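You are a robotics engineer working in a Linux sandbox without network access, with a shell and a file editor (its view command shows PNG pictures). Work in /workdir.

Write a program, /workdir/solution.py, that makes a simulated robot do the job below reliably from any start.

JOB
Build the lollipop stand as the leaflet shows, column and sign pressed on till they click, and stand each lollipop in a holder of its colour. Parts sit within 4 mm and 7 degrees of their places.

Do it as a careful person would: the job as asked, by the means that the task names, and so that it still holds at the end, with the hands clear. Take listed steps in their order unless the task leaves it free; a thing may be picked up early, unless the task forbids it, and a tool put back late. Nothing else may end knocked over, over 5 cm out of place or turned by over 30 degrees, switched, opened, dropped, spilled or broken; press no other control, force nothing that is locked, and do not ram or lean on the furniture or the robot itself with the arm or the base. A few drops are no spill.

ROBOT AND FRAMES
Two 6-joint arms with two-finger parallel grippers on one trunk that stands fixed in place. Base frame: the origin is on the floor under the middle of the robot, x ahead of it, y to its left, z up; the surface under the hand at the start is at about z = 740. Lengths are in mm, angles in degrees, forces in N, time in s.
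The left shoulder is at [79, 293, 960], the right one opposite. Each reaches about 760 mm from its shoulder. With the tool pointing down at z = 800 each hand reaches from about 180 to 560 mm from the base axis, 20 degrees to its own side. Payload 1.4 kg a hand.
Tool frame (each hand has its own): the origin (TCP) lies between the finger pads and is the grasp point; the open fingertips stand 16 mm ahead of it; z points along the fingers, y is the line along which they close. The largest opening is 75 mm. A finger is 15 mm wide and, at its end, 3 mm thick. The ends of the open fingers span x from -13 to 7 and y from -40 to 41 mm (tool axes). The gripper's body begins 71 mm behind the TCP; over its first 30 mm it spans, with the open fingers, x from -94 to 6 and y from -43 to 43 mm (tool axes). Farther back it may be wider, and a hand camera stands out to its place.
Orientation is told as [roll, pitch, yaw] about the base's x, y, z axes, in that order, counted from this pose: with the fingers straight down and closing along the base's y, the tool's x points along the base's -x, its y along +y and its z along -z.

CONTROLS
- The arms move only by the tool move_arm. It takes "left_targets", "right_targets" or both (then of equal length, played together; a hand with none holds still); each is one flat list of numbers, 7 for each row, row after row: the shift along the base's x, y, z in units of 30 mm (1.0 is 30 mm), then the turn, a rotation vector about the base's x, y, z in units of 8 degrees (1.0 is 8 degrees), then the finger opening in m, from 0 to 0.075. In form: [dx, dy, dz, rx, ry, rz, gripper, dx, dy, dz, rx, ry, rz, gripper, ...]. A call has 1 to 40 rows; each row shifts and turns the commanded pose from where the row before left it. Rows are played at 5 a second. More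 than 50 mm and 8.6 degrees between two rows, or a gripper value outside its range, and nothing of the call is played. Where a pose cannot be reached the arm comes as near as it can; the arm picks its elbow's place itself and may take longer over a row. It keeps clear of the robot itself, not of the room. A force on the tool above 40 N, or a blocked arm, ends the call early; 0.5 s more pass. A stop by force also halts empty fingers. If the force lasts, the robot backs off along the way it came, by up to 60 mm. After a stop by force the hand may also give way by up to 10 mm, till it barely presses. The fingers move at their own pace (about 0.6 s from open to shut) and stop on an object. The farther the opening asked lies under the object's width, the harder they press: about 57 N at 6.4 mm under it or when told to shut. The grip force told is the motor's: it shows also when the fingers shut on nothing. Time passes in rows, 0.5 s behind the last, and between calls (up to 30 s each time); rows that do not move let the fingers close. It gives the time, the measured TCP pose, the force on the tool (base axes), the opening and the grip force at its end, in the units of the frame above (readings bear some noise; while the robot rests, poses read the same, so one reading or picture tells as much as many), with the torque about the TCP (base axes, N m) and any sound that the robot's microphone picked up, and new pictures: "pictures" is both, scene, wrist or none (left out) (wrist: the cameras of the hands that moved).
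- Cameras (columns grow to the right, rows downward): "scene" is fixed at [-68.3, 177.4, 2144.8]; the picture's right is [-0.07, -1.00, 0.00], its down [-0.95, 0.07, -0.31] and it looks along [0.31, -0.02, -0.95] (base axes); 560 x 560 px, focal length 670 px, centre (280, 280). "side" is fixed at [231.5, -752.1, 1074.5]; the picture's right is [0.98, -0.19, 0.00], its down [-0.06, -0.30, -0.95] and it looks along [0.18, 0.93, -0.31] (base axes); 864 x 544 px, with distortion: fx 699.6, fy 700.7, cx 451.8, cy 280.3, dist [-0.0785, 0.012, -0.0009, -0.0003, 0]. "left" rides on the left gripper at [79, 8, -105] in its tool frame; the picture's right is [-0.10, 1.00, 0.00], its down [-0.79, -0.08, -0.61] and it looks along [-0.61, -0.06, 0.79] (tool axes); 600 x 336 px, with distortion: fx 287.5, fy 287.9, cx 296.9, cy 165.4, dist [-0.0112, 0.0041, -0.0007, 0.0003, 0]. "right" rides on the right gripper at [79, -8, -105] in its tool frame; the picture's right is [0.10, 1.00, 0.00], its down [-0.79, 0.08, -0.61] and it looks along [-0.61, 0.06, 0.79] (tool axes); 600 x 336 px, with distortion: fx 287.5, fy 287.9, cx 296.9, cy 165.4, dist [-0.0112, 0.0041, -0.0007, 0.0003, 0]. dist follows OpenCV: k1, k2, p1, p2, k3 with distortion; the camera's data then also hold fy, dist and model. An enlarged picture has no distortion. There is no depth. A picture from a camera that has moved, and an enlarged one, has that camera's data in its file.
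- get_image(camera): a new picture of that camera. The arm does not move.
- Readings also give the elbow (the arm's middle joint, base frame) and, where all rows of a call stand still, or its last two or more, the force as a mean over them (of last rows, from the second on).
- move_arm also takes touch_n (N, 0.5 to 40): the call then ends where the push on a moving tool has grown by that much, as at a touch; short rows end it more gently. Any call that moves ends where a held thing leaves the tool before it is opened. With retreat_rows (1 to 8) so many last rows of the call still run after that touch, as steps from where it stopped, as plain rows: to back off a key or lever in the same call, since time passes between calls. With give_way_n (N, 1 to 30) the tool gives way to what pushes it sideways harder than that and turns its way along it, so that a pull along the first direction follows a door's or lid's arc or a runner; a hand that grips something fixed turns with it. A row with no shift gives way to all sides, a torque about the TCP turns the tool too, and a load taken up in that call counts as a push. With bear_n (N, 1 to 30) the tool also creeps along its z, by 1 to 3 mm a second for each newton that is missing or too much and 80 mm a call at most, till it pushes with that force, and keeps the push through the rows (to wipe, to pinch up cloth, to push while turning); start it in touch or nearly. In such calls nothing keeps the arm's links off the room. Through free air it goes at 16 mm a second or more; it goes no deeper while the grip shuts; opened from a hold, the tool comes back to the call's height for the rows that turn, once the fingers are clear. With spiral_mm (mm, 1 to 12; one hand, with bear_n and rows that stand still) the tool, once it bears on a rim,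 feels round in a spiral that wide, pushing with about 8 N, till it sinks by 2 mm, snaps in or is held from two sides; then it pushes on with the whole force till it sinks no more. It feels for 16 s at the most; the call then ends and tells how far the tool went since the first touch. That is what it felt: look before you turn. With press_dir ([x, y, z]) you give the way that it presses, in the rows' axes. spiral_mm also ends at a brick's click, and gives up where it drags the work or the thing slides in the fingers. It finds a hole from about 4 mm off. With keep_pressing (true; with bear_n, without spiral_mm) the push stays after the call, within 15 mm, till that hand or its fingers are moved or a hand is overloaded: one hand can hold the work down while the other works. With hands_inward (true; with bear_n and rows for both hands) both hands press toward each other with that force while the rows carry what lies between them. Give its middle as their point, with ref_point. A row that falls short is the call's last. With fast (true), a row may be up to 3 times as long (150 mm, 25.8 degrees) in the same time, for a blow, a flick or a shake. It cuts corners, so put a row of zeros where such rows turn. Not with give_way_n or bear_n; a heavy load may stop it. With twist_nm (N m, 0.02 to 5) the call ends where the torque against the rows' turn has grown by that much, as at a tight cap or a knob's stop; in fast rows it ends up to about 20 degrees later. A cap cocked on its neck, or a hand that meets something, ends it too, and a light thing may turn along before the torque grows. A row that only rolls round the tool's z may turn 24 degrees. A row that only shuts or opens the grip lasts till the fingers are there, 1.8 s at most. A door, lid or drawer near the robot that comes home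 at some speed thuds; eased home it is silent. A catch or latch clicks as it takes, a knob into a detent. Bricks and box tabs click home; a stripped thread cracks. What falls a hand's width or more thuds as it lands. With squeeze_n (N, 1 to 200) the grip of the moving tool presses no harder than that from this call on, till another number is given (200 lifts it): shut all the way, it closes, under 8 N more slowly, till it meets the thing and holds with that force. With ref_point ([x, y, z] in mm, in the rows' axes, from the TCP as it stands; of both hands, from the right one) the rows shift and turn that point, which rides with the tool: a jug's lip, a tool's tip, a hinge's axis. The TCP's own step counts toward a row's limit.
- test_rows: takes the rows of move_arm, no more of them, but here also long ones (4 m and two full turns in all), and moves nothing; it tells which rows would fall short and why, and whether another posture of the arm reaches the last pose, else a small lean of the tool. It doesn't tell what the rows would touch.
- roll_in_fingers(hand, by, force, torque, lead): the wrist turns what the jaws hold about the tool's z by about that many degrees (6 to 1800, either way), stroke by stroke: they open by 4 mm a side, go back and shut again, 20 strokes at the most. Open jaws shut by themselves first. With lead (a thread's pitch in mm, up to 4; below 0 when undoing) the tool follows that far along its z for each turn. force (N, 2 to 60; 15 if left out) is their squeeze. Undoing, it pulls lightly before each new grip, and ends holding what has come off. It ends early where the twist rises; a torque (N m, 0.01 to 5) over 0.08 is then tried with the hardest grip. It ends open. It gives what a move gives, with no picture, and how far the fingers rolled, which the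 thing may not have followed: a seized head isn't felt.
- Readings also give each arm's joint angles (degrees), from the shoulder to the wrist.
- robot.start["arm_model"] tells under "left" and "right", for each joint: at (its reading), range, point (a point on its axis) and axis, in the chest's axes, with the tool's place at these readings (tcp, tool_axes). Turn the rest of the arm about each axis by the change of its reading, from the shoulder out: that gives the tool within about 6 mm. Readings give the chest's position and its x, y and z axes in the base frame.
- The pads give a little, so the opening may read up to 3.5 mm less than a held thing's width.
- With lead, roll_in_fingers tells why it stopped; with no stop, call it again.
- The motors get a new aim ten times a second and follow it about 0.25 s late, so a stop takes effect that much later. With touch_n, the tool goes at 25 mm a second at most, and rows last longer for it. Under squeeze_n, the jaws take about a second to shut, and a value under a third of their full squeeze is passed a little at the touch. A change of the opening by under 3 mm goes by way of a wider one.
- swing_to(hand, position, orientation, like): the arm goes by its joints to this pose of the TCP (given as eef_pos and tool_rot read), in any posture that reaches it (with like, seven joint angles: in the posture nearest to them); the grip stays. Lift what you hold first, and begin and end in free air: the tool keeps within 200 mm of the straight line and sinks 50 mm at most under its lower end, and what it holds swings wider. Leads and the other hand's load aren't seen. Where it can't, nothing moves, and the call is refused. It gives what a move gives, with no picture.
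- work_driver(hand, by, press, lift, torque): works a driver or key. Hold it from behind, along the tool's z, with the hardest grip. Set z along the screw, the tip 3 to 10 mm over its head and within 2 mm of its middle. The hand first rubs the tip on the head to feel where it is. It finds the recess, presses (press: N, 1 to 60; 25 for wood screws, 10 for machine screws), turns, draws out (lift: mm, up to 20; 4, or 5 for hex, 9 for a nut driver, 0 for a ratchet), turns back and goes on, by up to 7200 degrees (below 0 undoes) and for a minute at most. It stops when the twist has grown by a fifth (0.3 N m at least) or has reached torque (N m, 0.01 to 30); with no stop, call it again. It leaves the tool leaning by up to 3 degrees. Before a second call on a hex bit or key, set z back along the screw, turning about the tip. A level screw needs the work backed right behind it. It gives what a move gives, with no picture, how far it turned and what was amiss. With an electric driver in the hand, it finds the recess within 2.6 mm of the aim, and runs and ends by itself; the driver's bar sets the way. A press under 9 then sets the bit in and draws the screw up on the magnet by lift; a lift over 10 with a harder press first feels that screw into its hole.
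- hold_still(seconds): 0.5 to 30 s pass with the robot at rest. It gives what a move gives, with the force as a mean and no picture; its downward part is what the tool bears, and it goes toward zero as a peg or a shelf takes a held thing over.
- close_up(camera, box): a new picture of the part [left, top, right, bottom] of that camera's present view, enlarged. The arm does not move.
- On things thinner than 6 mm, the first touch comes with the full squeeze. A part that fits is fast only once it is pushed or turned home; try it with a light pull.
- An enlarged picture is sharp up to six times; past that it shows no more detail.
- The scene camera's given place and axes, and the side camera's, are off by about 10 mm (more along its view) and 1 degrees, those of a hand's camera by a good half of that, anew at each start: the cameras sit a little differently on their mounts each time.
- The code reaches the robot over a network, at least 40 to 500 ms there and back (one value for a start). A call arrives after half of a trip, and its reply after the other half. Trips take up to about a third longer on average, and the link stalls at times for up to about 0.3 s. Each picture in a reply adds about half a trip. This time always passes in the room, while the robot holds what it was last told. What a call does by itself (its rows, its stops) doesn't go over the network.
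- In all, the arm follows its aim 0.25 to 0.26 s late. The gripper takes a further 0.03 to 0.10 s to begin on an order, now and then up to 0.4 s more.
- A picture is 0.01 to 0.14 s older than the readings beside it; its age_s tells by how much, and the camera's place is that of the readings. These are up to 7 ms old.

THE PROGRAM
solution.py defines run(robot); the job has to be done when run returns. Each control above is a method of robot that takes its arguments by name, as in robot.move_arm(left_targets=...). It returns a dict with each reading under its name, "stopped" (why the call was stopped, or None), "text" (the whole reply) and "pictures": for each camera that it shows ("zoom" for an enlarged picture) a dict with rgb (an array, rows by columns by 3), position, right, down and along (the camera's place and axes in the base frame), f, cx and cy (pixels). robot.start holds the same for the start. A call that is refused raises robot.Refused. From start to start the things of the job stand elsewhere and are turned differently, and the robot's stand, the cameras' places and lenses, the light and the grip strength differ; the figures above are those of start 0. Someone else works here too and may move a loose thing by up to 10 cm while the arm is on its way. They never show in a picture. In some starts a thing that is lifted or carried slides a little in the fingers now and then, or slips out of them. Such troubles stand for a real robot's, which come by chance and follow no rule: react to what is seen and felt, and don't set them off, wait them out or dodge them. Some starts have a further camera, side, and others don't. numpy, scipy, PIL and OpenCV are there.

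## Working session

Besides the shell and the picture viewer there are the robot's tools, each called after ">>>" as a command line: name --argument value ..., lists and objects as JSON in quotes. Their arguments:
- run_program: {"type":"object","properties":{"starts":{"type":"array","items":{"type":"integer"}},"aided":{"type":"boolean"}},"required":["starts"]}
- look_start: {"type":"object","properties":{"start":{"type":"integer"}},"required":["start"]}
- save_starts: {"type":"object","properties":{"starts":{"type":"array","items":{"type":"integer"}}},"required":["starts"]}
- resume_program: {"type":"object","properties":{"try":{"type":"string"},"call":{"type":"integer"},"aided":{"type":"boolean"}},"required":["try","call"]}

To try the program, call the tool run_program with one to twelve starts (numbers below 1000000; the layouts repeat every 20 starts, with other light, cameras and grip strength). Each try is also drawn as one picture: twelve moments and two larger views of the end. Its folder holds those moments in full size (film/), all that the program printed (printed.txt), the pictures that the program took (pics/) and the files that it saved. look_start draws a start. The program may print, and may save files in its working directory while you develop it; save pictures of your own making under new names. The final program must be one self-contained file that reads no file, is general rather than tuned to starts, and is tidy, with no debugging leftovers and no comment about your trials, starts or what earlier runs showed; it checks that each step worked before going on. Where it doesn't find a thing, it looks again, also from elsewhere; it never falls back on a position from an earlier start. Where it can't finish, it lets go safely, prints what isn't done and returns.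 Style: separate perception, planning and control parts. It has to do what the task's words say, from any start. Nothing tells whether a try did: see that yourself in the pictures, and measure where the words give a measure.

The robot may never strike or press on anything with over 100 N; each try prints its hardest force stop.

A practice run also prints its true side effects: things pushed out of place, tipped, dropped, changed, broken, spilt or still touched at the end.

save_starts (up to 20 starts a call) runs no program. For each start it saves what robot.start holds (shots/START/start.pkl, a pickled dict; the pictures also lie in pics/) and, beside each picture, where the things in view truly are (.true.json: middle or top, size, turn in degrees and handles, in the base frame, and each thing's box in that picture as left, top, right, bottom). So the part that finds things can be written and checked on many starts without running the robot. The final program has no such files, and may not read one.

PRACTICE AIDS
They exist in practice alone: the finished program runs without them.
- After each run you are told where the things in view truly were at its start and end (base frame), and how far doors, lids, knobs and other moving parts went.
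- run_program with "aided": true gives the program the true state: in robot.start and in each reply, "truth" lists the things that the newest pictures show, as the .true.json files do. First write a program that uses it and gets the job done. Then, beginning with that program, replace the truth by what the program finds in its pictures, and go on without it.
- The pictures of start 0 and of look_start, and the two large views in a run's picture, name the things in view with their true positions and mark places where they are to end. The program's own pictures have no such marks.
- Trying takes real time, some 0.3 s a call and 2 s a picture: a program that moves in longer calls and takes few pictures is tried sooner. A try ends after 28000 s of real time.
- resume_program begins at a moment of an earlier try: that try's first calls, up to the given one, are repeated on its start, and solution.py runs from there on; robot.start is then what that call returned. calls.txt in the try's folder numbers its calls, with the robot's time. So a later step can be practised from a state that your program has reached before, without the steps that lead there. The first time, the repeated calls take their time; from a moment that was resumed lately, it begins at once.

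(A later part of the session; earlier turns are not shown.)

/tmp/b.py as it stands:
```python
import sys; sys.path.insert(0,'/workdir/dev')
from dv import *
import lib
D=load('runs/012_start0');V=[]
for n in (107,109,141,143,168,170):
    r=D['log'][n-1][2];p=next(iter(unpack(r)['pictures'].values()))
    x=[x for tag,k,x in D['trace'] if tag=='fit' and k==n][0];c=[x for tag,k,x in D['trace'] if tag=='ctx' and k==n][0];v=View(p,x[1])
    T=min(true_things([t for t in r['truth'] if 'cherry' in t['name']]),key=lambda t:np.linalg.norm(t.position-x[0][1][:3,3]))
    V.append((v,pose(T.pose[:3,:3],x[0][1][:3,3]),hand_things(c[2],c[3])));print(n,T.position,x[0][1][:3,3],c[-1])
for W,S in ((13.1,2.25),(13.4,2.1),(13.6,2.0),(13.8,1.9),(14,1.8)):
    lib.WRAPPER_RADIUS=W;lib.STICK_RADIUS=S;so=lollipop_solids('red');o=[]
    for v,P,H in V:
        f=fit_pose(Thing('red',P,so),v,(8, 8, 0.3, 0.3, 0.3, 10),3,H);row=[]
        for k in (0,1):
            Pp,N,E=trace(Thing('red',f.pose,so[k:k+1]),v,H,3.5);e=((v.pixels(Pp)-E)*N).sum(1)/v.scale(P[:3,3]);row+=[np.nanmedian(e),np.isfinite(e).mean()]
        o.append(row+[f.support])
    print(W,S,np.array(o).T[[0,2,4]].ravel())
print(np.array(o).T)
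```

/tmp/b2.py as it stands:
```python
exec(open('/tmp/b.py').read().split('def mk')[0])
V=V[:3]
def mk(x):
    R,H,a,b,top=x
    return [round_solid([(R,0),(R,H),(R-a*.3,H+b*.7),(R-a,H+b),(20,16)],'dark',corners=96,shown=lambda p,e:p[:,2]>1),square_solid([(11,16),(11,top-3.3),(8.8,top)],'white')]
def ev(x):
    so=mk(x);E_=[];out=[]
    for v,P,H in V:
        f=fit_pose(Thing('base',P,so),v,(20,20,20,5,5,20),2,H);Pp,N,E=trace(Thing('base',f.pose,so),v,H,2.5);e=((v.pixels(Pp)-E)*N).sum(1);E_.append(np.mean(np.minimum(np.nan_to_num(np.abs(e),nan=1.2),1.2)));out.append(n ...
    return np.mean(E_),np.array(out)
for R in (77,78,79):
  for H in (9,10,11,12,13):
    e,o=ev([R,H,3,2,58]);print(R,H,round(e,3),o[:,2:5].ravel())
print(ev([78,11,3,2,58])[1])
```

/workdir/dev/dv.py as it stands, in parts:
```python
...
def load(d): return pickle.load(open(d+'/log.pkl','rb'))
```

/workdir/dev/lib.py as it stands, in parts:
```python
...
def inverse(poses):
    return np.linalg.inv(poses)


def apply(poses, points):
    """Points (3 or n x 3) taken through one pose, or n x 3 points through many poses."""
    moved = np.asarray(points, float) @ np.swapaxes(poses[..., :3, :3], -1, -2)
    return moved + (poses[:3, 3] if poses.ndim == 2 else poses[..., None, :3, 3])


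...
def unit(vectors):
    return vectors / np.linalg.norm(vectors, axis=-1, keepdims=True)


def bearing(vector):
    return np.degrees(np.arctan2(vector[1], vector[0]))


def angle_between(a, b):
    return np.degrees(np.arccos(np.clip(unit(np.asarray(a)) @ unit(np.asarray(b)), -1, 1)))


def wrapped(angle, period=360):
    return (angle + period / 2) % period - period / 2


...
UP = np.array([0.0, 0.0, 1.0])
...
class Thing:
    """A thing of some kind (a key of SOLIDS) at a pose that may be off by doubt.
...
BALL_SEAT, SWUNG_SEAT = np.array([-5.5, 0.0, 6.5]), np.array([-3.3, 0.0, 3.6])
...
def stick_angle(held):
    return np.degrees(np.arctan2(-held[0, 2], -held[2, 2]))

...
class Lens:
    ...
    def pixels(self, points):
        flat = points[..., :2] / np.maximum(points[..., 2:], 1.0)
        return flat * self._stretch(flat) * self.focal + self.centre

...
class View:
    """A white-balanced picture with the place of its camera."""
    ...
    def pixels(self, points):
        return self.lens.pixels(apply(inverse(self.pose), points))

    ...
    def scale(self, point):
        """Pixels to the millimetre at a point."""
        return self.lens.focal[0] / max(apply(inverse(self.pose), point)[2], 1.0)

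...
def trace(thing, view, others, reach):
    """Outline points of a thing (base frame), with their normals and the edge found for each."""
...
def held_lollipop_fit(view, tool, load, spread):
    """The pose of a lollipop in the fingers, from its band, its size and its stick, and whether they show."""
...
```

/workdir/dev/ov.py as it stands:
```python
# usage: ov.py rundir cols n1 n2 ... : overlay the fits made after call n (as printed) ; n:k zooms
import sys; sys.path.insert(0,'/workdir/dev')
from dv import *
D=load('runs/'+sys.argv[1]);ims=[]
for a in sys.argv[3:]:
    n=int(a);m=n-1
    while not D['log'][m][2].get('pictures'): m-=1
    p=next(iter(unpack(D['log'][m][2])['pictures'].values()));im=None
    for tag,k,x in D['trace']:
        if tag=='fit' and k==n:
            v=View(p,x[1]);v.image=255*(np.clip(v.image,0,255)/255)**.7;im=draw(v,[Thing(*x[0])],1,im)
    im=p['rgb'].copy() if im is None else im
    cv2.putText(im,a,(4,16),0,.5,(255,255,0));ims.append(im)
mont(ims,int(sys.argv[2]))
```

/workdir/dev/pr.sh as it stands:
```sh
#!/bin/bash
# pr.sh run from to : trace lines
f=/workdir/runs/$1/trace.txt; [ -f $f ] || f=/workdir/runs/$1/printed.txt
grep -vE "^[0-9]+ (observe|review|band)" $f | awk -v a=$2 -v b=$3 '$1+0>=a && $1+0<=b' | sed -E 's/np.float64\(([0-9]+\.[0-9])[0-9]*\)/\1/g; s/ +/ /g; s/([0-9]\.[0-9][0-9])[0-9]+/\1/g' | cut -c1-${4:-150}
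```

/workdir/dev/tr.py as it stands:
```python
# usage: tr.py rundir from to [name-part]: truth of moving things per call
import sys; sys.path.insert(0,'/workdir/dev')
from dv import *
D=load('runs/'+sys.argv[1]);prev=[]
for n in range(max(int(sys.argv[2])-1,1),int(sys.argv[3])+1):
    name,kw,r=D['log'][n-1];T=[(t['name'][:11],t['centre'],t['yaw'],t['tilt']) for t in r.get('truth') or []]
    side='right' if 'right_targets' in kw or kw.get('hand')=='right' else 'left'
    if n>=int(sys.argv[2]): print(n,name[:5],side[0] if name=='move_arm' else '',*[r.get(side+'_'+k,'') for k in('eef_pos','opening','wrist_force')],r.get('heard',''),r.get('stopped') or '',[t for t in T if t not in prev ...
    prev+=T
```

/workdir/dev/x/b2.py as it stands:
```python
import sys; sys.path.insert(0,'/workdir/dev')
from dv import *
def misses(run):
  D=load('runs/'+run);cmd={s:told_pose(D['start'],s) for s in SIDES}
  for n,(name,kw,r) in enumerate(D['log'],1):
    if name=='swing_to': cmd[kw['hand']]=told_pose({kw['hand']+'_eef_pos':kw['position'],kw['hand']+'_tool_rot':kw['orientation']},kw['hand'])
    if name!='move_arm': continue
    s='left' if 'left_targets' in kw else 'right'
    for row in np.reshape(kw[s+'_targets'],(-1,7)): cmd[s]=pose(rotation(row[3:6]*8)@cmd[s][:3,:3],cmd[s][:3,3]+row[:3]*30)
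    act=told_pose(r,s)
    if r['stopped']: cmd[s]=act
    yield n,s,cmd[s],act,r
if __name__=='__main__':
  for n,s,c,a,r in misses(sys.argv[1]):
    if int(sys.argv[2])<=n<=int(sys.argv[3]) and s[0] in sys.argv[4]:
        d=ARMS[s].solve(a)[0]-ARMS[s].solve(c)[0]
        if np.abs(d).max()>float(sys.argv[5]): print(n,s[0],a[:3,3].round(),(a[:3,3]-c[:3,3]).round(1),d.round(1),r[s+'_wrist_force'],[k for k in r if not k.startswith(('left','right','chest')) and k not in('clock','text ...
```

View /workdir/view/a.png

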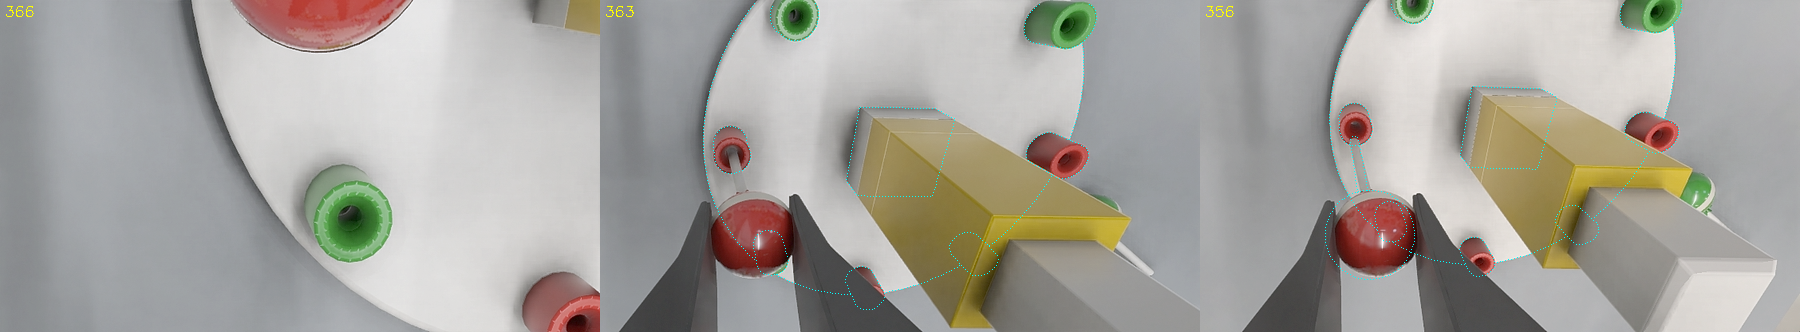

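```bash
cd /workdir; for a in "018_start55 203 270" "018_start55 615 626" "018_start29 515 524" "018_start48 560 568" "018_start58 340 360"; do echo "== $a"; dev/pr.sh $a 140 | grep -v "stand large\|push" | head -40; done
```

```text
== 018_start55 203 270
204 ==== next red [ 445.77 -119.89 752.5 ] ('large tier', 2) {'left': 0.1, 'right': np.float64(inf)}
207 measure red 0.78 87 [ 1.66 -4.81 1.2 ]
209 measure red 0.54 73 [12.67 0.88 0.34]
209 SETBACK the red is not where it was
217 ==== next red [ 446. -120. 753.8] ('large tier', 2) {'left': 0.1, 'right': np.float64(inf)}
220 measure red 0.81 75 [ 3.01 -3.54 -0. ]
222 measure red 0.74 84 [4.61 3.25 0.25]
225 settle 0 12.31 [ 0.14 1.5 0.58 1.9 -0.49 0.32]
225 SETBACK the left arm does not get to its pose
233 ==== next red [ 448. -120. 753.8] ('large tier', 2) {'left': 0.3, 'right': np.float64(inf)}
236 measure red 0.87 79 [ 0.67 -2.12 -0.1 ]
238 measure red 0.77 89 [5.53 1.38 0.33]
245 settle 5 1.32 [ 0.36 1.53 0.82 -1.3 0.44 -0.22]
246 closed 24.0 [1.51 1.91 9.58 1. ]
251 SETBACK the right arm stopped in row 27 (left hand): the held thing left the tool; the commanded pose is now the measured one
254 reset [-0.31 -0.5 -0.42 0.25 0.01 -0.2 ]
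261 ==== next red [346. 156. 753.8] ('large tier', 2) {'left': 0.1, 'right': np.float64(inf)}
264 measure red 0.91 68 [-3.86 4.57 -0.11]
268 measure red 0.86 92 [ 1.38 -4.38 -0.19]
270 measure red 0.94 148 [ 1.48 -0.44 -0.59]
== 018_start55 615 626
616 measure sign 0.93 316 [2.15 0.31 2.6 ]
618 settle 0 0.96 [ 0.21 0.47 1.14 -1.18 0.5 -0.46]
619 closed 44.2 [76.42 -1.13 67.33 1. ]
621 held 0.96 251 [-1.34 -0.64 -1.06 -0.31 0.09 -0. ]
623 held 0.93 240 [ 0.04 -0.05 -0.03 0.07 -0.01 -0. ]
624 stand small tier 0.0 0
624 stand column 0.0 0
624 SETBACK the stand is not seen
625 held 0.93 241 [-0. 0.01 -0.01 -0.01 0.01 -0. ]
== 018_start29 515 524
516 stands 0.92
518 ==== next sign [ 515.45 -245.26 740. ] None {'left': 0.0, 'right': 0.0}
521 measure sign 0.92 192 [-2.12 0.64 -6.07]
523 measure sign 0.92 295 [-2.92 -2.93 -5.16]
523 SETBACK the sign is not where it was
== 018_start48 560 568
560 stands 0.88
562 ==== next sign [ 455.51 -309.46 740. ] None {'left': 0.0, 'right': 0.0}
565 measure sign 0.9 192 [-0.4 -0.49 -2.41]
567 measure sign 0.91 308 [ 1.49 -0.99 2.58]
567 SETBACK the sign is not where it was
== 018_start58 340 360
341 ball [-1.5 0.01 5.18] stick 23.88 -2.5 0.30 1.31
343 settle 2 0.46 [-0.16 0.27 -0.64 -0.42 0.42 0.16]
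344 dip [-2.23 1.65 -0.96]
345 down [-1.87 1.92 -0.03]
346 mouth 0.81 0.00
349 stands 0.84
351 SETBACK the green was not found
358 ==== next green [ 376. -456. 753.1] ('large tier', 7) {'left': 3.0, 'right': 0.3}
```

```bash
cd /workdir; for a in "018_start34 345 411" "018_start46 385 449" "018_start46 495 557"; do echo "== $a"; dev/pr.sh $a 140 | grep -v "push" | head -42; done; cat dev/x/h6.py dev/x/h9.py
```

```text
== 018_start34 345 411
348 ball [0.2 0.32 4.06] stick 13.81 -4.74 0.29 0.83
348 swung 20.0 -6.19
351 ball [-0.6 0.27 4.7 ] stick 14.81 -4.12 0.25 0.69
351 stand large tier 0.95 78
358 settle 7 1.17 [-0.13 -0.61 0.91 -0.36 -0.38 0.03]
359 dip [ 1.4 -1.41 5.85]
361 ball [0.01 0.3 4.33] stick 15.81 -4.25 0.25 0.55
361 stand large tier 0.95 75
363 ball [-0.25 0.29 4.54] stick 15.56 -4.37 0.24 0.83
363 stand large tier 0.93 83
369 settle 6 0.79 [-0.17 -0.59 0.7 0.03 0.2 -0.27]
370 dip [ 1.84 -1.21 5.53]
372 ball [-0.52 0.27 4.75] stick 15.31 -4.12 0.24 0.74
372 stand large tier 1.0 93
374 settle 2 0.77 [-0.25 0.04 0.8 -0.42 -0.04 0.03]
375 dip [ 4.22 -0.92 5.56]
377 ball [-0.25 0.29 4.54] stick 15.31 -4.0 0.24 0.61
377 stand large tier 0.95 81
382 settle 5 0.94 [-0.43 0.32 0.93 -0.3 0.2 -0.32]
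383 dip [1.47 0.1 5.44]
385 ball [-0.07 0.3 4.28] stick 15.31 -4.37 0.23 0.84
385 stand large tier 0.97 87
391 settle 6 0.81 [-0.27 0.13 0.76 0.22 0.06 0.06]
392 dip [ 4.14 -2.06 5.45]
394 ball [-0.44 0.27 4.81] stick 15.56 -4.37 0.24 0.74
394 stand large tier 0.99 81
396 ball [-0.6 0.27 4.7 ] stick 14.31 -4.0 0.23 0.60
396 stand large tier 0.98 91
398 ball [0.01 0.3 4.33] stick 15.56 -4.5 0.24 1.32
398 stand large tier 0.95 103
400 ball [-0.07 0.3 4.28] stick 15.31 -4.25 0.22 0.83
400 stand large tier 0.97 89
408 settle 8 0.5 [-0.31 -0.11 1.32 -0.25 0.01 -0.33]
409 dip [ 3.24 -0.76 5.75]
410 SETBACK the green lollipop does not go into its holder
== 018_start46 385 449
386 settle 4 0.93 [ 0.01 -0.05 0.21 -0.23 -0.04 -0.12]
387 dip [-1.55 0.11 0.36]
388 down [-2.02 0.37 0.65]
389 stand large tier 0.86 205
389 mouth 0.0 0.0
391 ball [-4.45 0.18 4.41] stick 20.4 0.38 0.26 0.84
391 stand large tier 0.87 186
395 settle 4 0.89 [-0.26 0.69 -0.21 -0.21 0.41 -0.22]
396 dip [-1.56 1.02 -0.14]
397 down [-0.68 1.39 1.22]
398 stand large tier 0.87 212
398 mouth 0.0 0.0
400 ball [-4.63 0.15 4.68] stick 20.4 0.38 0.26 0.92
400 stand large tier 0.88 186
403 settle 3 0.8 [-0.21 0.68 0.03 0.02 0.35 -0.54]
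404 dip [-0.75 1.11 0.84]
405 down [-1.27 0.34 0.99]
406 stand large tier 0.85 212
406 mouth 0.0 0.0
408 ball [-4.37 0.18 4.47] stick 20.4 0.38 0.26 0.84
408 stand large tier 0.88 190
411 settle 3 0.58 [-0.02 0.5 0.36 -0.18 0.51 0.06]
412 dip [-1.36 0.71 1.21]
413 down [-0.19 1.21 2.06]
414 stand large tier 0.88 215
414 mouth 0.0 0.0
416 ball [-4.37 0.18 4.47] stick 20.65 0.38 0.26 0.88
416 stand large tier 0.88 188
421 settle 5 0.88 [-0.19 0.29 0.35 -0.43 0.29 -0.38]
422 dip [-1.81 0.48 2.3 ]
423 down [-1.78 0.3 1.58]
424 stand large tier 0.88 217
424 mouth 0.0 0.0
426 ball [-4.63 0.15 4.68] stick 19.9 0.38 0.26 0.92
426 stand large tier 0.87 184
427 settle 1 0.78 [-0.33 -0.77 -0.7 0.47 0.69 -0.37]
428 dip [-0.82 0.1 1.59]
429 down [0.72 1.26 2.66]
430 stand large tier 0.87 218
430 mouth 0.0 0.0
432 ball [-4.37 0.18 4.47] stick 20.65 0.5 0.26 0.90
432 stand large tier 0.89 194
== 018_start46 495 557
495 stand large tier 0.86 211
495 mouth 0.01 0.0
497 ball [-3.44 0.24 5.49] stick 23.18 1.75 0.27 0.88
497 stand large tier 0.88 175
500 settle 3 0.93 [-0.04 0.38 0.47 0.08 -0.01 -0.1 ]
501 dip [-0.77 1.24 0.78]
502 down [-2.17 0.08 2.18]
503 stand large tier 0.82 194
503 mouth 0.07 0.0
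505 ball [-3.7 0.22 5.71] stick 22.93 1.87 0.27 1.00
505 stand large tier 0.9 178
510 settle 5 0.82 [ 0.05 -0.12 0.4 -0.01 -0.03 -0.31]
511 dip [-2.08 0.15 1.05]
512 down [0.12 1.27 2.89]
513 stand large tier 0.86 204
513 mouth 0.09 0.0
515 ball [-3.97 0.19 5.92] stick 22.43 1.87 0.27 1.16
515 stand large tier 0.89 179
516 settle 1 0.58 [-0.24 -1.24 0.32 0.22 0.6 -0.4 ]
517 dip [-0.03 -0.06 0.32]
518 down [-0.81 -0.64 0.91]
519 stand large tier 0.86 205
519 mouth 0.07 0.0
521 ball [-3.97 0.19 5.92] stick 22.43 1.75 0.27 0.91
521 stand large tier 0.88 175
522 settle 1 0.78 [-0.18 -1.05 -0.04 -0.02 0.19 -0.47]
523 dip [0.18 0.38 1.86]
524 down [-0.95 -0.5 1.94]
525 stand large tier 0.86 208
525 mouth 0.00 0.0
527 ball [-3.7 0.22 5.7 ] stick 22.68 1.5 0.28 0.94
527 stand large tier 0.89 180
532 settle 5 0.53 [-0.11 -0.17 0.81 -0.67 0.06 -0.33]
533 dip [0.2 0.36 1.92]
534 down [-1.14 -0.02 2.91]
535 stand large tier 0.83 201
535 mouth 0.00 0.0
537 ball [-3.7 0.22 5.7 ] stick 22.43 1.87 0.27 1.15
537 stand large tier 0.89 173
539 settle 2 0.74 [ 0.05 -0.19 0.31 -0.23 0.23 -0.6 ]
540 dip [-0.49 0.2 1.87]
541 down [-0.38 0.25 3.15]
# crops of held balls with the fitted outline (first picture of each lollipop)
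import sys; sys.path.insert(0,'/workdir/dev')
from dv import *
S=[]
for run in sys.argv[1:]:
    D=load(run);ctx={k:x for t,k,x in D['trace'] if t=='ctx'};nx=0
    for t,k,x in D['trace']:
        if t=='!==== next': nx=k
        if t=='fit' and x[0][0] in LOLLIPOPS and ctx[k][4] is not None:
            p=next(iter(unpack(D['log'][k-1][2])['pictures'].values()))
            S.append((run[5:],nx,k,p,ctx[k][1],ctx[k][2],ctx[k][3],x[0][0],x[0][1],ctx[k][4][1]))
pickle.dump(S,open('/tmp/held.pkl','wb'));print(len(S))
import sys; sys.path.insert(0,'/workdir/dev/x')
from h8 import *
S=pickle.load(open('/tmp/held.pkl','rb'));out=[];cur=None;TR={}
NAME={v:k for k,v in KIND.items()}
for run,nx,k,p,cam,tool,gap,kind,P,prior in S:
    if run!=cur: D=load('runs/'+run);cur=run
    fits=[x for t,n,x in D['trace'] if t=='fit' and n==k and x[0][0] in HOLDERS]
    if not fits: continue
    T=D['log'][k-1][2]['truth'];tier=fits[0][0];tt=[t for t in T if t['name']==NAME[tier[0]]]
    L=sorted([t for t in T if t['name']==NAME[kind]],key=lambda t:-t['centre'][2])
    if not tt or not L or L[0]['tilt']>12: continue
    R=turn('z',wrapped(bearing(tier[1][:,0])-tt[0]['yaw'],90))[:3,:3]
    true=R@(np.array(L[0]['centre'])-tt[0]['centre']+(0,0,12))+tier[1][:3,3]
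    TR[run,k]=apply(inverse(tool)@cam@inverse(fits[0][1]),true)
    mid=apply(P,(0,0,-34));ray=unit(mid-cam[:3,3]);e=true-mid;d=size_fit(View(p,cam),P,tool)[0]
    nom=(apply(tool,BALL_SEAT)-P[:3,3])@unit(P[:3,3]-cam[:3,3])
    out.append((e@ray,d,nom,1,stick_angle(inverse(tool)@P)))
pickle.dump(TR,open('/tmp/heldtrue.pkl','wb'))
out=np.array(out)
for cols in ([3],[1,3],[2,3],[1,2,3],[1,2,3,4]):
    c=np.linalg.lstsq(out[:,cols],out[:,0],rcond=None)[0];r=out[:,0]-out[:,cols]@c;print(cols,c,r.std(),np.percentile(r,[0,1,5,95,99,100]))
print(out.mean(0),out.std(0))
```

```bash
cd /workdir; python dev/ov.py 018_start46 3 389 391 503 && cp view/a.png view/b1.png; python dev/ov.py 018_start34 3 351 372 400 && cp view/a.png view/b2.png; python dev/ov.py 018_start55 3 209 222 238 && cp view/a.png view/b3.png;  python dev/ov.py 018_start55 3 623 624 621 && cp view/a.png view/b4.png; python -c "
import cv2,numpy as np
cv2.imwrite('view/a.png',np.vstack([cv2.imread(f'view/b{k}.png') for k in (1,2,3,4)]))"; python dev/tr.py 018_start55 246 252 | cut -c1-250 | head -20
```

```text
246 move_ l [448.4, -144.6, 768.9] 24.0 [-1.3, 2.4, 2.7]   [('cherry loll', [415.0, -127.0, 748.0], -95.0, 82)]
247 move_ l [444.5, -143.2, 802.1] 24.0 [5.3, -8.3, -3.0]   [('cherry loll', [412.0, -123.0, 780.0], -96.0, 83)]
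248 move_ l [386.7, 66.4, 875.6] 24.0 [7.1, -3.4, -1.4]   [('cherry loll', [364.0, 100.0, 886.0], -127.0, 114)]
249 move_ r [44.9, -483.4, 1013.0] 0.1 [-0.5, -0.8, 0.8]   []
250 move_ r [338.0, 79.8, 940.0] 0.1 [0.1, -0.6, 2.5]   [('cherry loll', [363.0, 101.0, 889.0], -127.0, 114)]
251 move_ r [350.6, 60.5, 814.4] 0.1 [-0.3, -0.4, 0.5]  stopped in row 27 (left hand): the held thing left the tool; the commanded pose is now the measured one [('cherry loll', [339.0, 166.0, 755.0], -109.0, 92), ('cherry loll', [410.0, 168.0, 808.0]
252 move_ l [52.5, 496.6, 1007.9] 0.0 [-0.2, 0.2, -0.2]   [('cherry loll', [329.0, 170.0, 748.0], -35.0, 82)]
```

View /workdir/view/a.png

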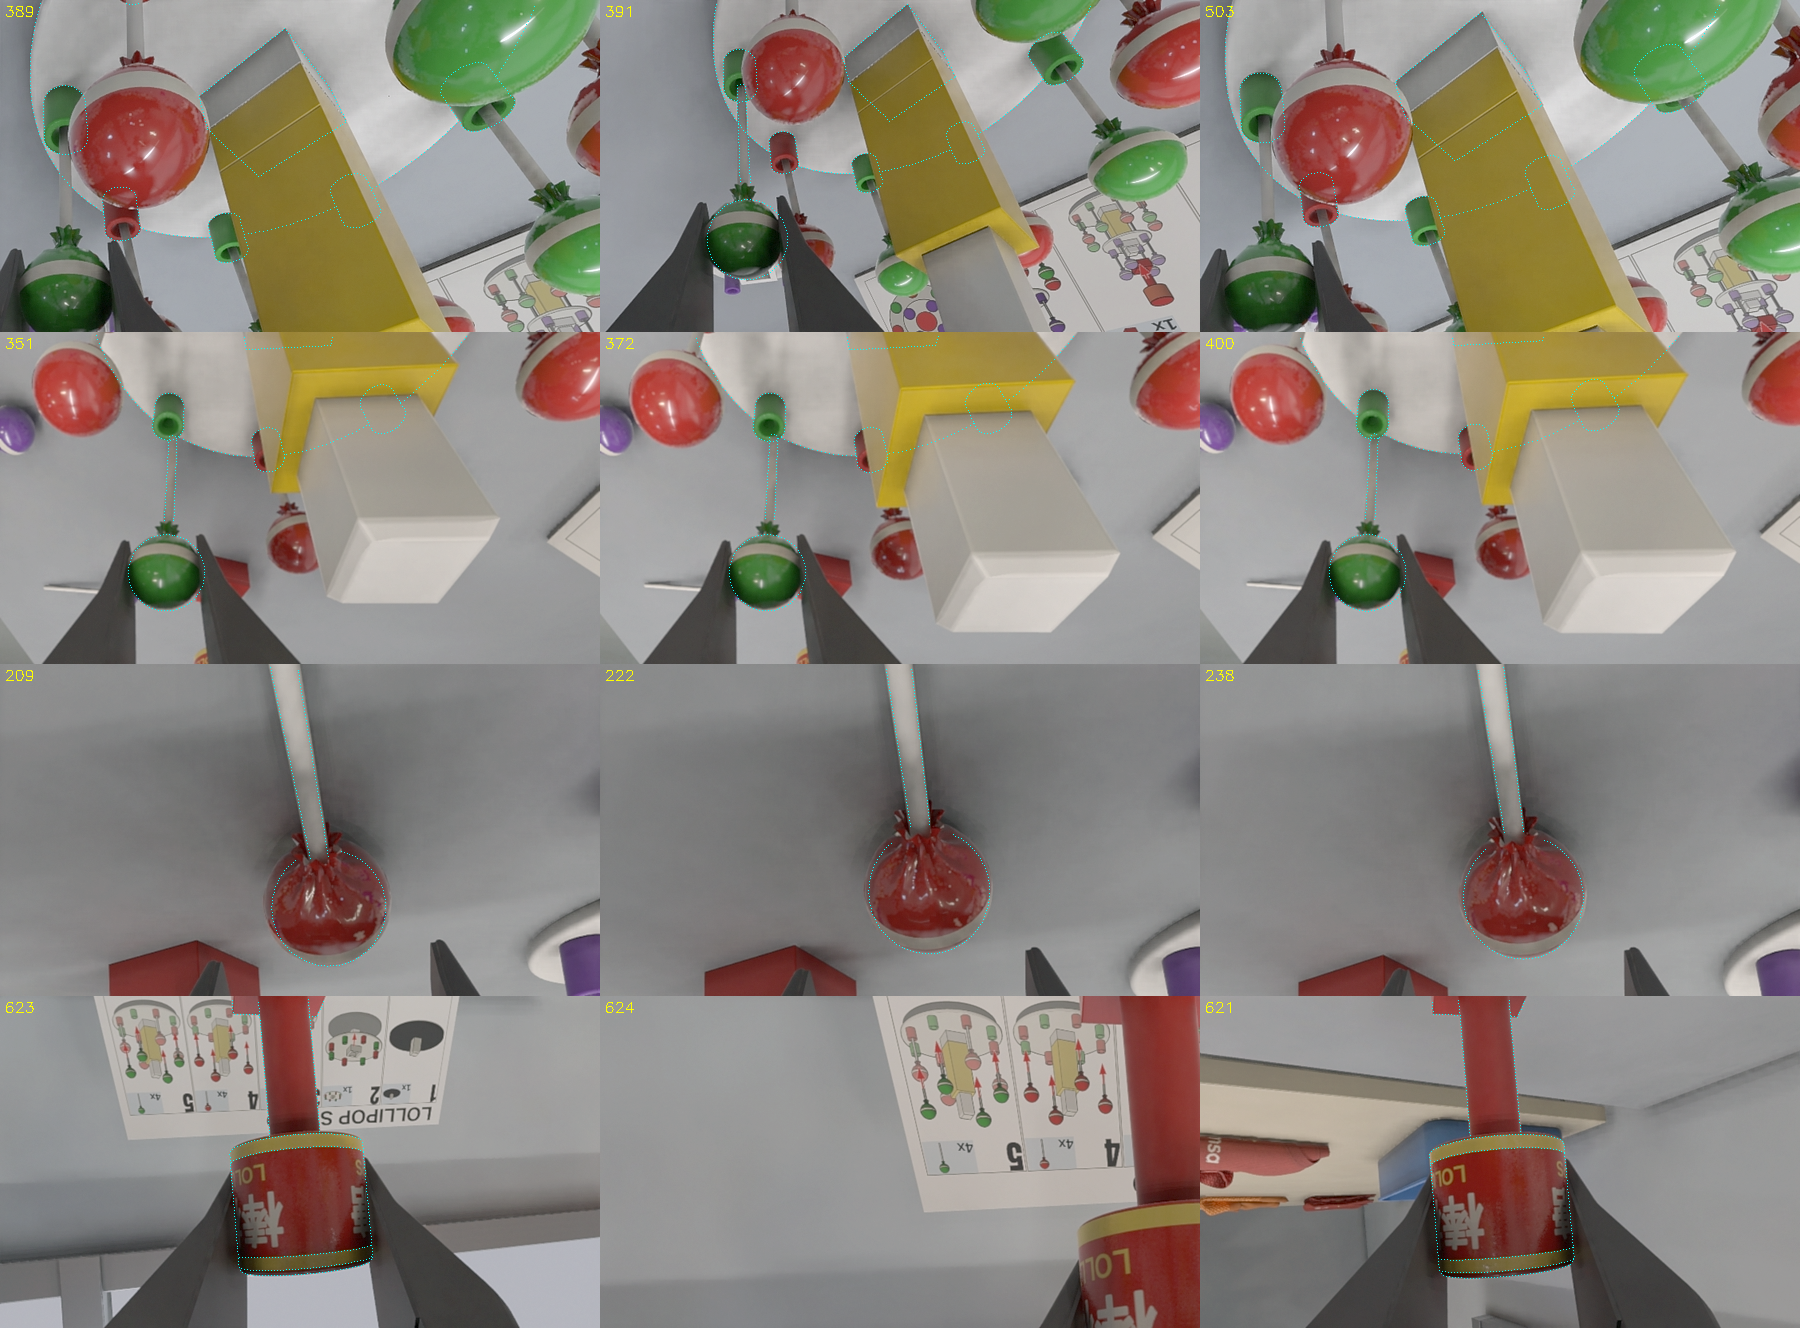

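```bash
cd /workdir; python dev/tr.py 018_start55 221 226 | cut -c1-200; python dev/x/b2.py 018_start55 221 247 l 0.9 | head -20; python - <<'E'
import sys; sys.path.insert(0,'/workdir/dev')
from dv import *
D=load('runs/018_start55')
for t,k,x in D['trace']:
    if t=='ctx' and k in(209,222,238,270,623,621): print(k,'tool',x[2][:3,3],'tilt',angle_between(x[2][:3,2],-UP).round(),'cam',x[1][:3,3],'table',x[6])
for r,ks in (('018_start29',(521,523)),('018_start48',(565,567))):
  D=load('runs/'+r)
  for t,k,x in D['trace']:
    if k in ks and t in('guess','fit'): print(r,k,t,x[0][1][:3,3],wrapped(bearing(x[0][1][:,0]),90).round(1),angle_between(x[0][1][:3,2],UP).round(1))
    if k in ks and t=='!observe': print(r,k,t,x)
E
python dev/ov.py 018_start29 2 521 523 && cp view/a.png view/b1.png; python dev/ov.py 018_start48 2 565 567 && cp view/a.png view/b2.png;python -c "
import cv2,numpy as np
cv2.imwrite('view/a.png',np.vstack([cv2.imread(f'view/b{k}.png') for k in (1,2)]))"
```

```text
221 move_ l [440.1, -144.2, 796.5] 44.9 [-6.5, 9.3, 1.3]   []
222 close       []
223 move_ l [445.2, -142.2, 789.2] 44.9 [-5.9, 7.9, 0.4]   []
224 move_ l [448.8, -148.6, 779.3] 44.7 [-1.2, 2.6, 2.8]   [('stand sign', [513.0, -185.0, 802.0], -162.0, 0)]
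225 move_ l [449.9, -149.7, 778.8] 44.7 [-0.7, -0.4, 3.9]   [('stand sign', [514.0, -186.0, 802.0], -162.0, 0)]
226 move_ l [446.4, -144.6, 769.9] 55.1 [1.2, -2.2, 2.0]   []
221 l [ 440. -144.  796.] [-1.2 -1.8  3.5] [-0.1 -1.   1.3 -1.1 -0.4  0.2] [-6.5, 9.3, 1.3] []
224 l [ 449. -149.  779.] [ 8.8 -7.6 19.8] [ 0.2 -1.4 -0.8 -0.6  0.2 -0.1] [-1.2, 2.6, 2.8] []
225 l [ 450. -150.  779.] [  9.3 -12.6  21.4] [-0.1 -1.5 -0.6 -1.9  0.5 -0.3] [-0.7, -0.4, 3.9] []
226 l [ 446. -145.  770.] [ 5.8 -7.5 12.5] [-0.1 -0.8 -0.6 -1.   0.5 -0. ] [1.2, -2.2, 2.0] []
227 l [ 424. -142.  800.] [ 2.9 -0.3 -5.3] [ 0.3  1.  -0.6 -0.4 -0.4  0.2] [5.0, -6.2, -0.6] []
235 l [ 401. -147.  826.] [1.  2.  5.4] [ 0.3 -1.2  1.  -0.3 -0.2  0. ] [-5.3, 10.0, 0.4] []
241 l [ 444. -143.  770.] [ 0.8 -4.6 12. ] [-0.2 -1.  -0.6  0.7 -0.1  0. ] [1.4, -3.5, 3.5] []
242 l [ 444. -143.  769.] [ 0.3 -5.4 13.5] [-0.2 -1.1 -0.6  0.8 -0.3  0.3] [0.2, -4.1, 3.9] []
243 l [ 444. -143.  769.] [-0.1 -6.  14.8] [-0.3 -1.2 -0.7  1.  -0.3  0.2] [-1.6, 1.0, 4.4] []
244 l [ 444. -143.  769.] [-0.3 -6.6 16.3] [-0.3 -1.5 -0.7  1.  -0.4  0.3] [0.3, -3.8, 5.0] []
245 l [ 444. -143.  769.] [-0.9 -6.9 17.4] [-0.4 -1.5 -0.8  1.3 -0.4  0.2] [-5.2, 5.1, 4.3] []
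246 l [ 448. -145.  769.] [ 3.5 -8.6 17.5] [-0.2 -1.3 -0.9  0.2 -0.1  0. ] [-1.3, 2.4, 2.7] []
247 l [ 444. -143.  802.] [  0.3   3.8 -12.4] [ 0.2  1.3 -0.1 -0.1  0.1 -0. ] [5.3, -8.3, -3.0] []
209 tool [ 440.32 -122.32  786.74] tilt 40.0 cam [ 315.84 -107.83  815.01] table 741.3001615708328
222 tool [ 442.24 -121.85  790.66] tilt 35.0 cam [ 320.52 -108.27  829.43] table 741.3001615708328
238 tool [ 441.37 -121.16  790.15] tilt 35.0 cam [ 319.53 -107.85  828.67] table 741.3001615708328
270 tool [345.04 158.36 786.2 ] tilt 5.0 cam [337.78 226.59 894.81] table 741.3001615708328
621 tool [ 511.27 -174.89  895.27] tilt 50.0 cam [441.29 -66.55 901.09] table 741.0177421836052
623 tool [ 472.24  221.22 1123.84] tilt 50.0 cam [ 347.06  190.28 1130.29] table 741.0177421836052
018_start29 521 guess [ 515.45 -245.26  740.  ] -30.0 0.0
018_start29 521 fit [ 513.34 -244.62  733.93] -28.8 1.5
018_start29 521 !observe ('right', 'sign', np.float64(50.95189170946599), array([-1.42,  0.52, -7.68,  0.52,  1.45, -0.01]))
018_start29 523 guess [ 516.53 -242.72  740.73] -28.7 0.2
018_start29 523 fit [ 513.62 -245.65  735.57] 7.9 1.2
018_start29 523 !observe ('right', 'sign', np.float64(185.46589439036134), array([-2.46,  3.23, -5.24,  0.83,  0.71, 36.62]))
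018_start29 523 !observe ('right', 'sign', np.float64(40.1037124212003), array([-0.69,  1.07, -5.69,  1.03,  0.69, -0.01]))
018_start48 565 guess [ 455.51 -309.46  740.  ] 10.0 0.0
018_start48 565 fit [ 455.11 -309.94  737.59] 14.4 0.6
018_start48 565 !observe ('right', 'sign', np.float64(3.264101539799201), array([-0.61, -0.27, -0.1 , -0.25,  0.56,  0.  ]))
018_start48 567 guess [ 455.29 -309.43  738.15] 14.5 0.1
018_start48 567 fit [ 456.78 -310.42  740.73] -19.2 0.5
018_start48 567 !observe ('right', 'sign', np.float64(110.20839697111215), array([  1.75,  -0.45,   2.56,  -0.16,  -0.48, -33.65]))
018_start48 567 !observe ('right', 'sign', np.float64(4.878505465892179), array([ 0.51, -0.17,  2.59, -0.15, -0.46, -0.  ]))
```

View /workdir/view/a.png

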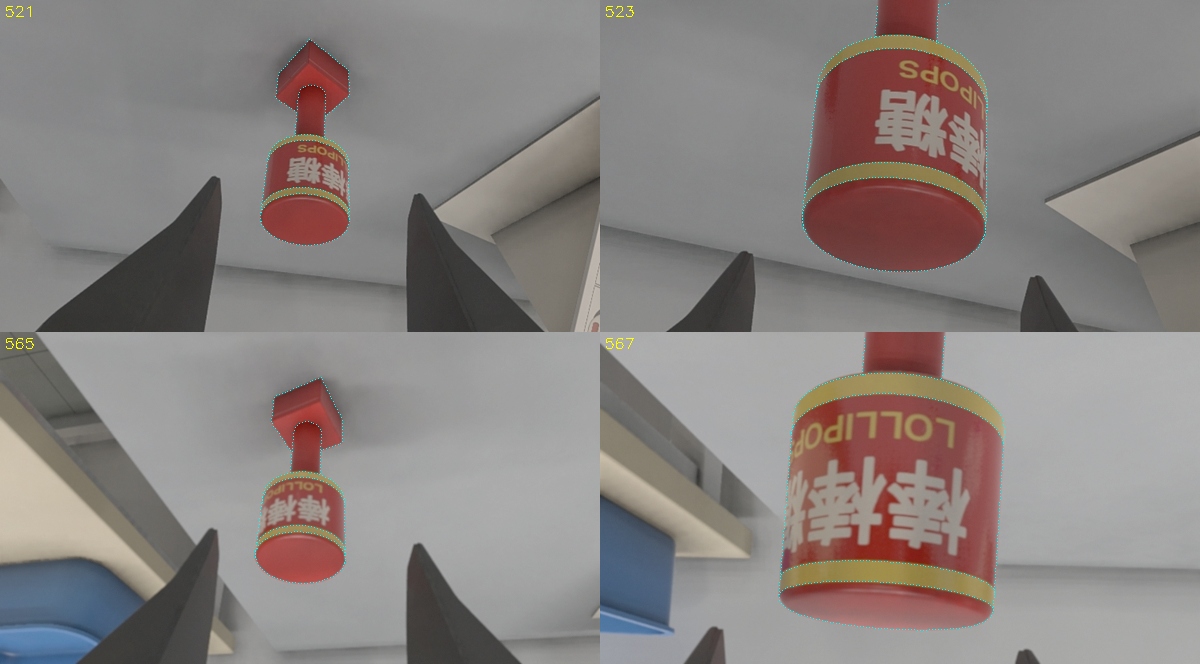

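```bash
cd /workdir; python dev/x/h6.py runs/015* runs/016* runs/018*; python dev/x/h9.py 2>&1 | tail -3; python - <<'E'
import sys; sys.path.insert(0,'/workdir/dev')
from dv import *
import re
C=[]
for f in glob.glob('runs/01[568]*/trace.txt'):
    for l in open(f):
        m=re.match(r'(\d+) closed ([\d.]+) \[(.*)\]',l)
        if m and 22<float(m[2])<26: C.append((f[5:16],int(m[1]),*map(float,m[3].split()[:3])))
A=np.array([c[2:] for c in C])-BALL_SEAT;print(len(A),A.mean(0),A.std(0));print([(c[0],c[1],a.round(1)) for c,a in zip(C,A) if np.linalg.norm(a)>3.5])
S=pickle.load(open('/tmp/held.pkl','rb'))
R={}
for run,nx,k,p,cam,tool,gap,kind,P,prior in S:
    h=inverse(tool)@P;R.setdefault(run,[]).append((h[1,2]*57.3,stick_angle(h)))
for r,v in R.items(): v=np.array(v);print(r,len(v),np.percentile(v[:,0],[0,10,50,90,100]).round(1),np.percentile(v[:,1],[0,10,50,90,100]).round(0))
E
```

```text
826
[1, 2, 3] [ 0.54  0.25 -4.05] 1.1632635915725236 [-8.87 -2.69 -1.82  1.85  2.67  3.98]
[1, 2, 3, 4] [ 0.54  0.28 -5.26  0.05] 1.1153081620247438 [-8.45 -2.42 -1.71  1.86  2.56  3.29]
[-2.52  2.4   0.97  1.   21.95] [2.38 3.41 2.1  0.   6.22]
287 [0.4  0.07 0.63] [1.92 1.12 1.28]
[('015_start12', 251, array([9.1, 2.6, 0.3])), ('015_start12', 453, array([ 1.4, -3.2,  1.7])), ('015_start0/', 239, array([-4.4,  1.6, -0.1])), ('015_start0/', 270, array([-2. , -3.5, -0.2])), ('015_start0/', 317, array([-4.2,  3. ,  1.3])), ('018_start29', 397, array([2.9, 2.1, 2.3])), ('018_start58', 104, array([-3. , -0.1, -2.5])), ('018_start58', 209, array([2.7, 1.3, 3.4])), ('018_start58', 368, array([6.3, 0.5, 2.7])), ('018_start58', 438, array([ 2.4, -0.1,  3.3])), ('018_start55', 246, array([7. , 1.9, 3.1])), ('018_start55', 279, array([-6.4,  5.1, -1.3])), ('018_start55', 299, array([5.8, 1.3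, 0.9])), ('018_start55', 589, array([-4.9, -3.1,  4.5])), ('018_start48', 354, array([5.8, 2.6, 3.7])), ('016_start30', 356, array([5.7, 3.7, 0.2])), ('018_start22', 144, array([4.5, 1. , 5.3])), ('018_start56', 192, array([3.8, 1.1, 4.1])), ('018_start56', 308, array([ 4.7, -1.2,  3.7])), ('016_start22', 109, array([2.9, 0.8, 3.9])), ('016_start22', 344, array([ 1.9, -0.2,  3.8])), ('016_start22', 560, array([5.6, 0.6, 1.3])), ('016_start22', 603, array([2.3, 1.5, 4.3])), ('018_start51', 336, array([3.1, 1.2, 2.4])), ('018_start34', 135, array([4.1, 1. , 3.8])), ('018_start34', 568, array([-0.2, -2.2,  2.7])), ('018_start34', 598, array([-3.4,  1.1, -0.5])), ('018_start34', 629, array([ 3.5, -1.8,  3.8])), ('016_start37', 105, array([1.9, 1.7, 4.2])), ('018_start24', 317, array([ 7.6, -4.5,  1.2])), ('015_start13', 378, array([ 3.1, -0.4,  1.6])), ('015_start7/', 305, array([4.3, 0.1, 3.4])), ('016_start29', 101, array([-3.8, -1.7, -0.7])), ('016_start21', 241, array([ 0.9, -3.3,  2.3])), ('015_start3/', 398, array([-4.3, -0.2, -1.1])), ('016_start24', 224, array([ 4.7, -0.6,  2.8])), ('015_start19', 532, array([ 0.5, -1.3,  3.4])), ('018_start46', 104, array([ 4.2,  0.2, -0.8]))]
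015_start0 30 [-5.1 -4.4 -2.7  0.1  1.6] [17. 18. 20. 24. 27.]
015_start12 46 [-4.5 -2.5  0.5  4.6  4.7] [13. 16. 21. 29. 32.]
015_start13 39 [-6.4 -3.6 -0.   2.4  4.6] [18. 20. 29. 44. 44.]
015_start19 28 [-5.1 -4.5 -0.4  2.1  3. ] [16. 16. 21. 22. 25.]
015_start3 33 [-5.9 -2.9 -0.9  3.   5. ] [16. 17. 21. 31. 32.]
015_start7 50 [-3.  -2.4  0.3  2.6  4.6] [18. 21. 32. 39. 40.]
016_start21 32 [-5.9 -5.4 -3.6  3.1  6.6] [16. 17. 21. 27. 28.]
016_start22 44 [-7.9 -5.8  0.4  3.2  3.6] [16. 18. 20. 25. 28.]
016_start24 8 [-5.2 -5.2 -0.4  1.2  1.2] [14. 14. 19. 20. 20.]
016_start25 36 [-1.7 -1.3  1.   3.9  5.1] [18. 20. 24. 29. 31.]
016_start29 24 [-6.5 -6.1 -4.  -1.  -0.8] [13. 16. 21. 22. 25.]
016_start30 30 [-7.2 -6.8 -2.   3.8  4.2] [12. 17. 20. 22. 24.]
016_start34 5 [-0.1 -0.1  0.1  0.5  0.5] [16. 16. 20. 21. 21.]
016_start37 47 [-5.  -3.7  1.   4.5  5.1] [16. 17. 20. 26. 28.]
018_start22 27 [-9.3 -7.7  3.2  5.7  6.1] [-2. -2.  5. 15. 21.]
018_start24 27 [-5.6 -5.3 -4.2 -0.1  0.1] [14. 18. 21. 23. 25.]
018_start29 30 [-6.5 -6.1 -4.3 -2.2 -2.1] [14. 15. 21. 23. 24.]
018_start34 57 [-4.7 -4.4 -1.6  2.1  3.5] [14. 15. 22. 27. 29.]
018_start46 54 [-4.9 -4.1  0.6  3.   4.5] [16. 18. 20. 23. 24.]
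018_start48 41 [-5.4 -5.  -1.   4.2  4.7] [14. 16. 22. 28. 31.]
018_start51 35 [-4.7 -3.5 -2.4  5.2  5.4] [16. 18. 23. 26. 31.]
018_start55 41 [-7.4 -3.6  0.5  2.2  2.5] [10. 14. 20. 25. 27.]
018_start56 31 [-4.2 -3.5  0.6  2.2  5.4] [14. 17. 22. 33. 34.]
018_start58 31 [-2.6 -0.6  1.2  5.7  6.2] [14. 18. 23. 25. 28.]
```

```bash
cd /workdir; cat > dev/x/h11.py <<'E'
# replay all held fits; compare with the stored ones and with truth
import sys,os; sys.path.insert(0,'/workdir/dev')
from dv import *
import lib
from multiprocessing import Pool
lib._OUT=open(os.devnull,'w')
S=pickle.load(open('/tmp/held.pkl','rb'));TR=pickle.load(open('/tmp/heldtrue.pkl','rb'))
def one(i):
    run,nx,k,p,cam,tool,gap,kind,P,prior=S[i]
    v=View(p,cam);place,good=held_lollipop_fit(v,tool,Thing(kind,prior),10 if (run,k) in TR else 14);b=[x for t,_,x in lib._TRACE if t=='!ball'][-1]
    e=np.full(4,np.nan)
    if (run,k) in TR:
        true=apply(tool,TR[run,k]);mid=apply(place,(0,0,-34));ray=unit(mid-cam[:3,3]);d=true-mid;h=unit(ray*(1,1,0));e=d@ray,d@h,d[2],d@np.cross(UP,h)
    tip=lambda Q:v.pixels(apply(Q,(0,0,-80.5)));mv=np.linalg.norm(tip(place)-tip(P))/v.scale(apply(P,(0,0,-80)))
    return (*e,b[-2],b[-1],good,mv,*apply(inverse(tool),place[:3,3])),place
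if __name__=='__main__':
    I=[i for i,s in enumerate(S) if not sys.argv[1:] or any(a in s[0] for a in sys.argv[1:])]
    R=Pool(2).map(one,I);out=np.array([r[0] for r in R],float);pickle.dump({i:r[1] for i,r in zip(I,R)},open('/tmp/h11.pkl','wb'))
    print('along horiz z side band ending good moved ball');print(np.nanmean(out,0));print(np.nanstd(out,0));print(np.nanpercentile(out[:,[0,1,3,4,5]],[0,1,5,95,99,100],axis=0).T)
    print('off',[(S[i][0][1:3]+'_'+S[i][0][9:],S[i][2],o[[0,3]].round(1).tolist()) for i,o in zip(I,out) if abs(o[0])>3.2 or abs(o[3])>2.8][:20])
    print('bad',[(S[i][0][1:3]+'_'+S[i][0][9:],S[i][2]) for i,o in zip(I,out) if not o[6]][:30])
    print('moved',[(i,S[i][0][1:3]+'_'+S[i][0][9:],S[i][2],round(o[7],1)) for i,o in zip(I,out) if o[7]>2.5][:30])
E
time python dev/x/h11.py | sed 's/np.float64//g'
```

```text
along horiz z side band ending good moved ball
[-0.57  0.14  1.03 -0.2   0.3   0.98  0.97  0.21 -2.04  0.07  5.04]
[1.18 1.13 0.79 0.86 0.07 0.21 0.18 0.38 2.29 0.19 1.64]
[[ -8.99  -2.97  -2.36   1.27   2.21   3.57]
 [-11.14  -2.19  -1.47   1.85   2.69   3.93]
 [ -2.49  -2.06  -1.52   1.23   1.75   4.31]
 [  0.05   0.1    0.18   0.41   0.44   0.48]
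 [  0.     0.43   0.61   1.3    1.38   1.43]]
off [('15_13', 586, [3.6, 0.8]), ('15_3', 409, [-9.0, -0.2]), ('16_22', 571, [-1.3, 4.3]), ('16_22', 573, [-3.3, 0.1]), ('18_22', 242, [-1.1, 2.9]), ('18_22', 244, [-4.6, 0.2])]
bad [('15_3', 409), ('15_7', 156), ('15_7', 312), ('15_7', 673), ('18_22', 154), ('18_22', 161), ('18_22', 167), ('18_22', 170), ('18_22', 174), ('18_22', 176), ('18_22', 178), ('18_22', 180), ('18_22', 182), ('18_22', 184), ('18_22', 186), ('18_22', 188), ('18_22', 217), ('18_22', 225), ('18_22', 234), ('18_22', 238), ('18_22', 240), ('18_22', 242), ('18_22', 323), ('18_22', 327), ('18_22', 331), ('18_55', 599), ('18_55', 601)]
moved [(107, '15_13', 624, (3.0)), (212, '15_7', 673, (3.2))]
real	1m31.436s
user	2m52.433s
sys	0m2.943s
```

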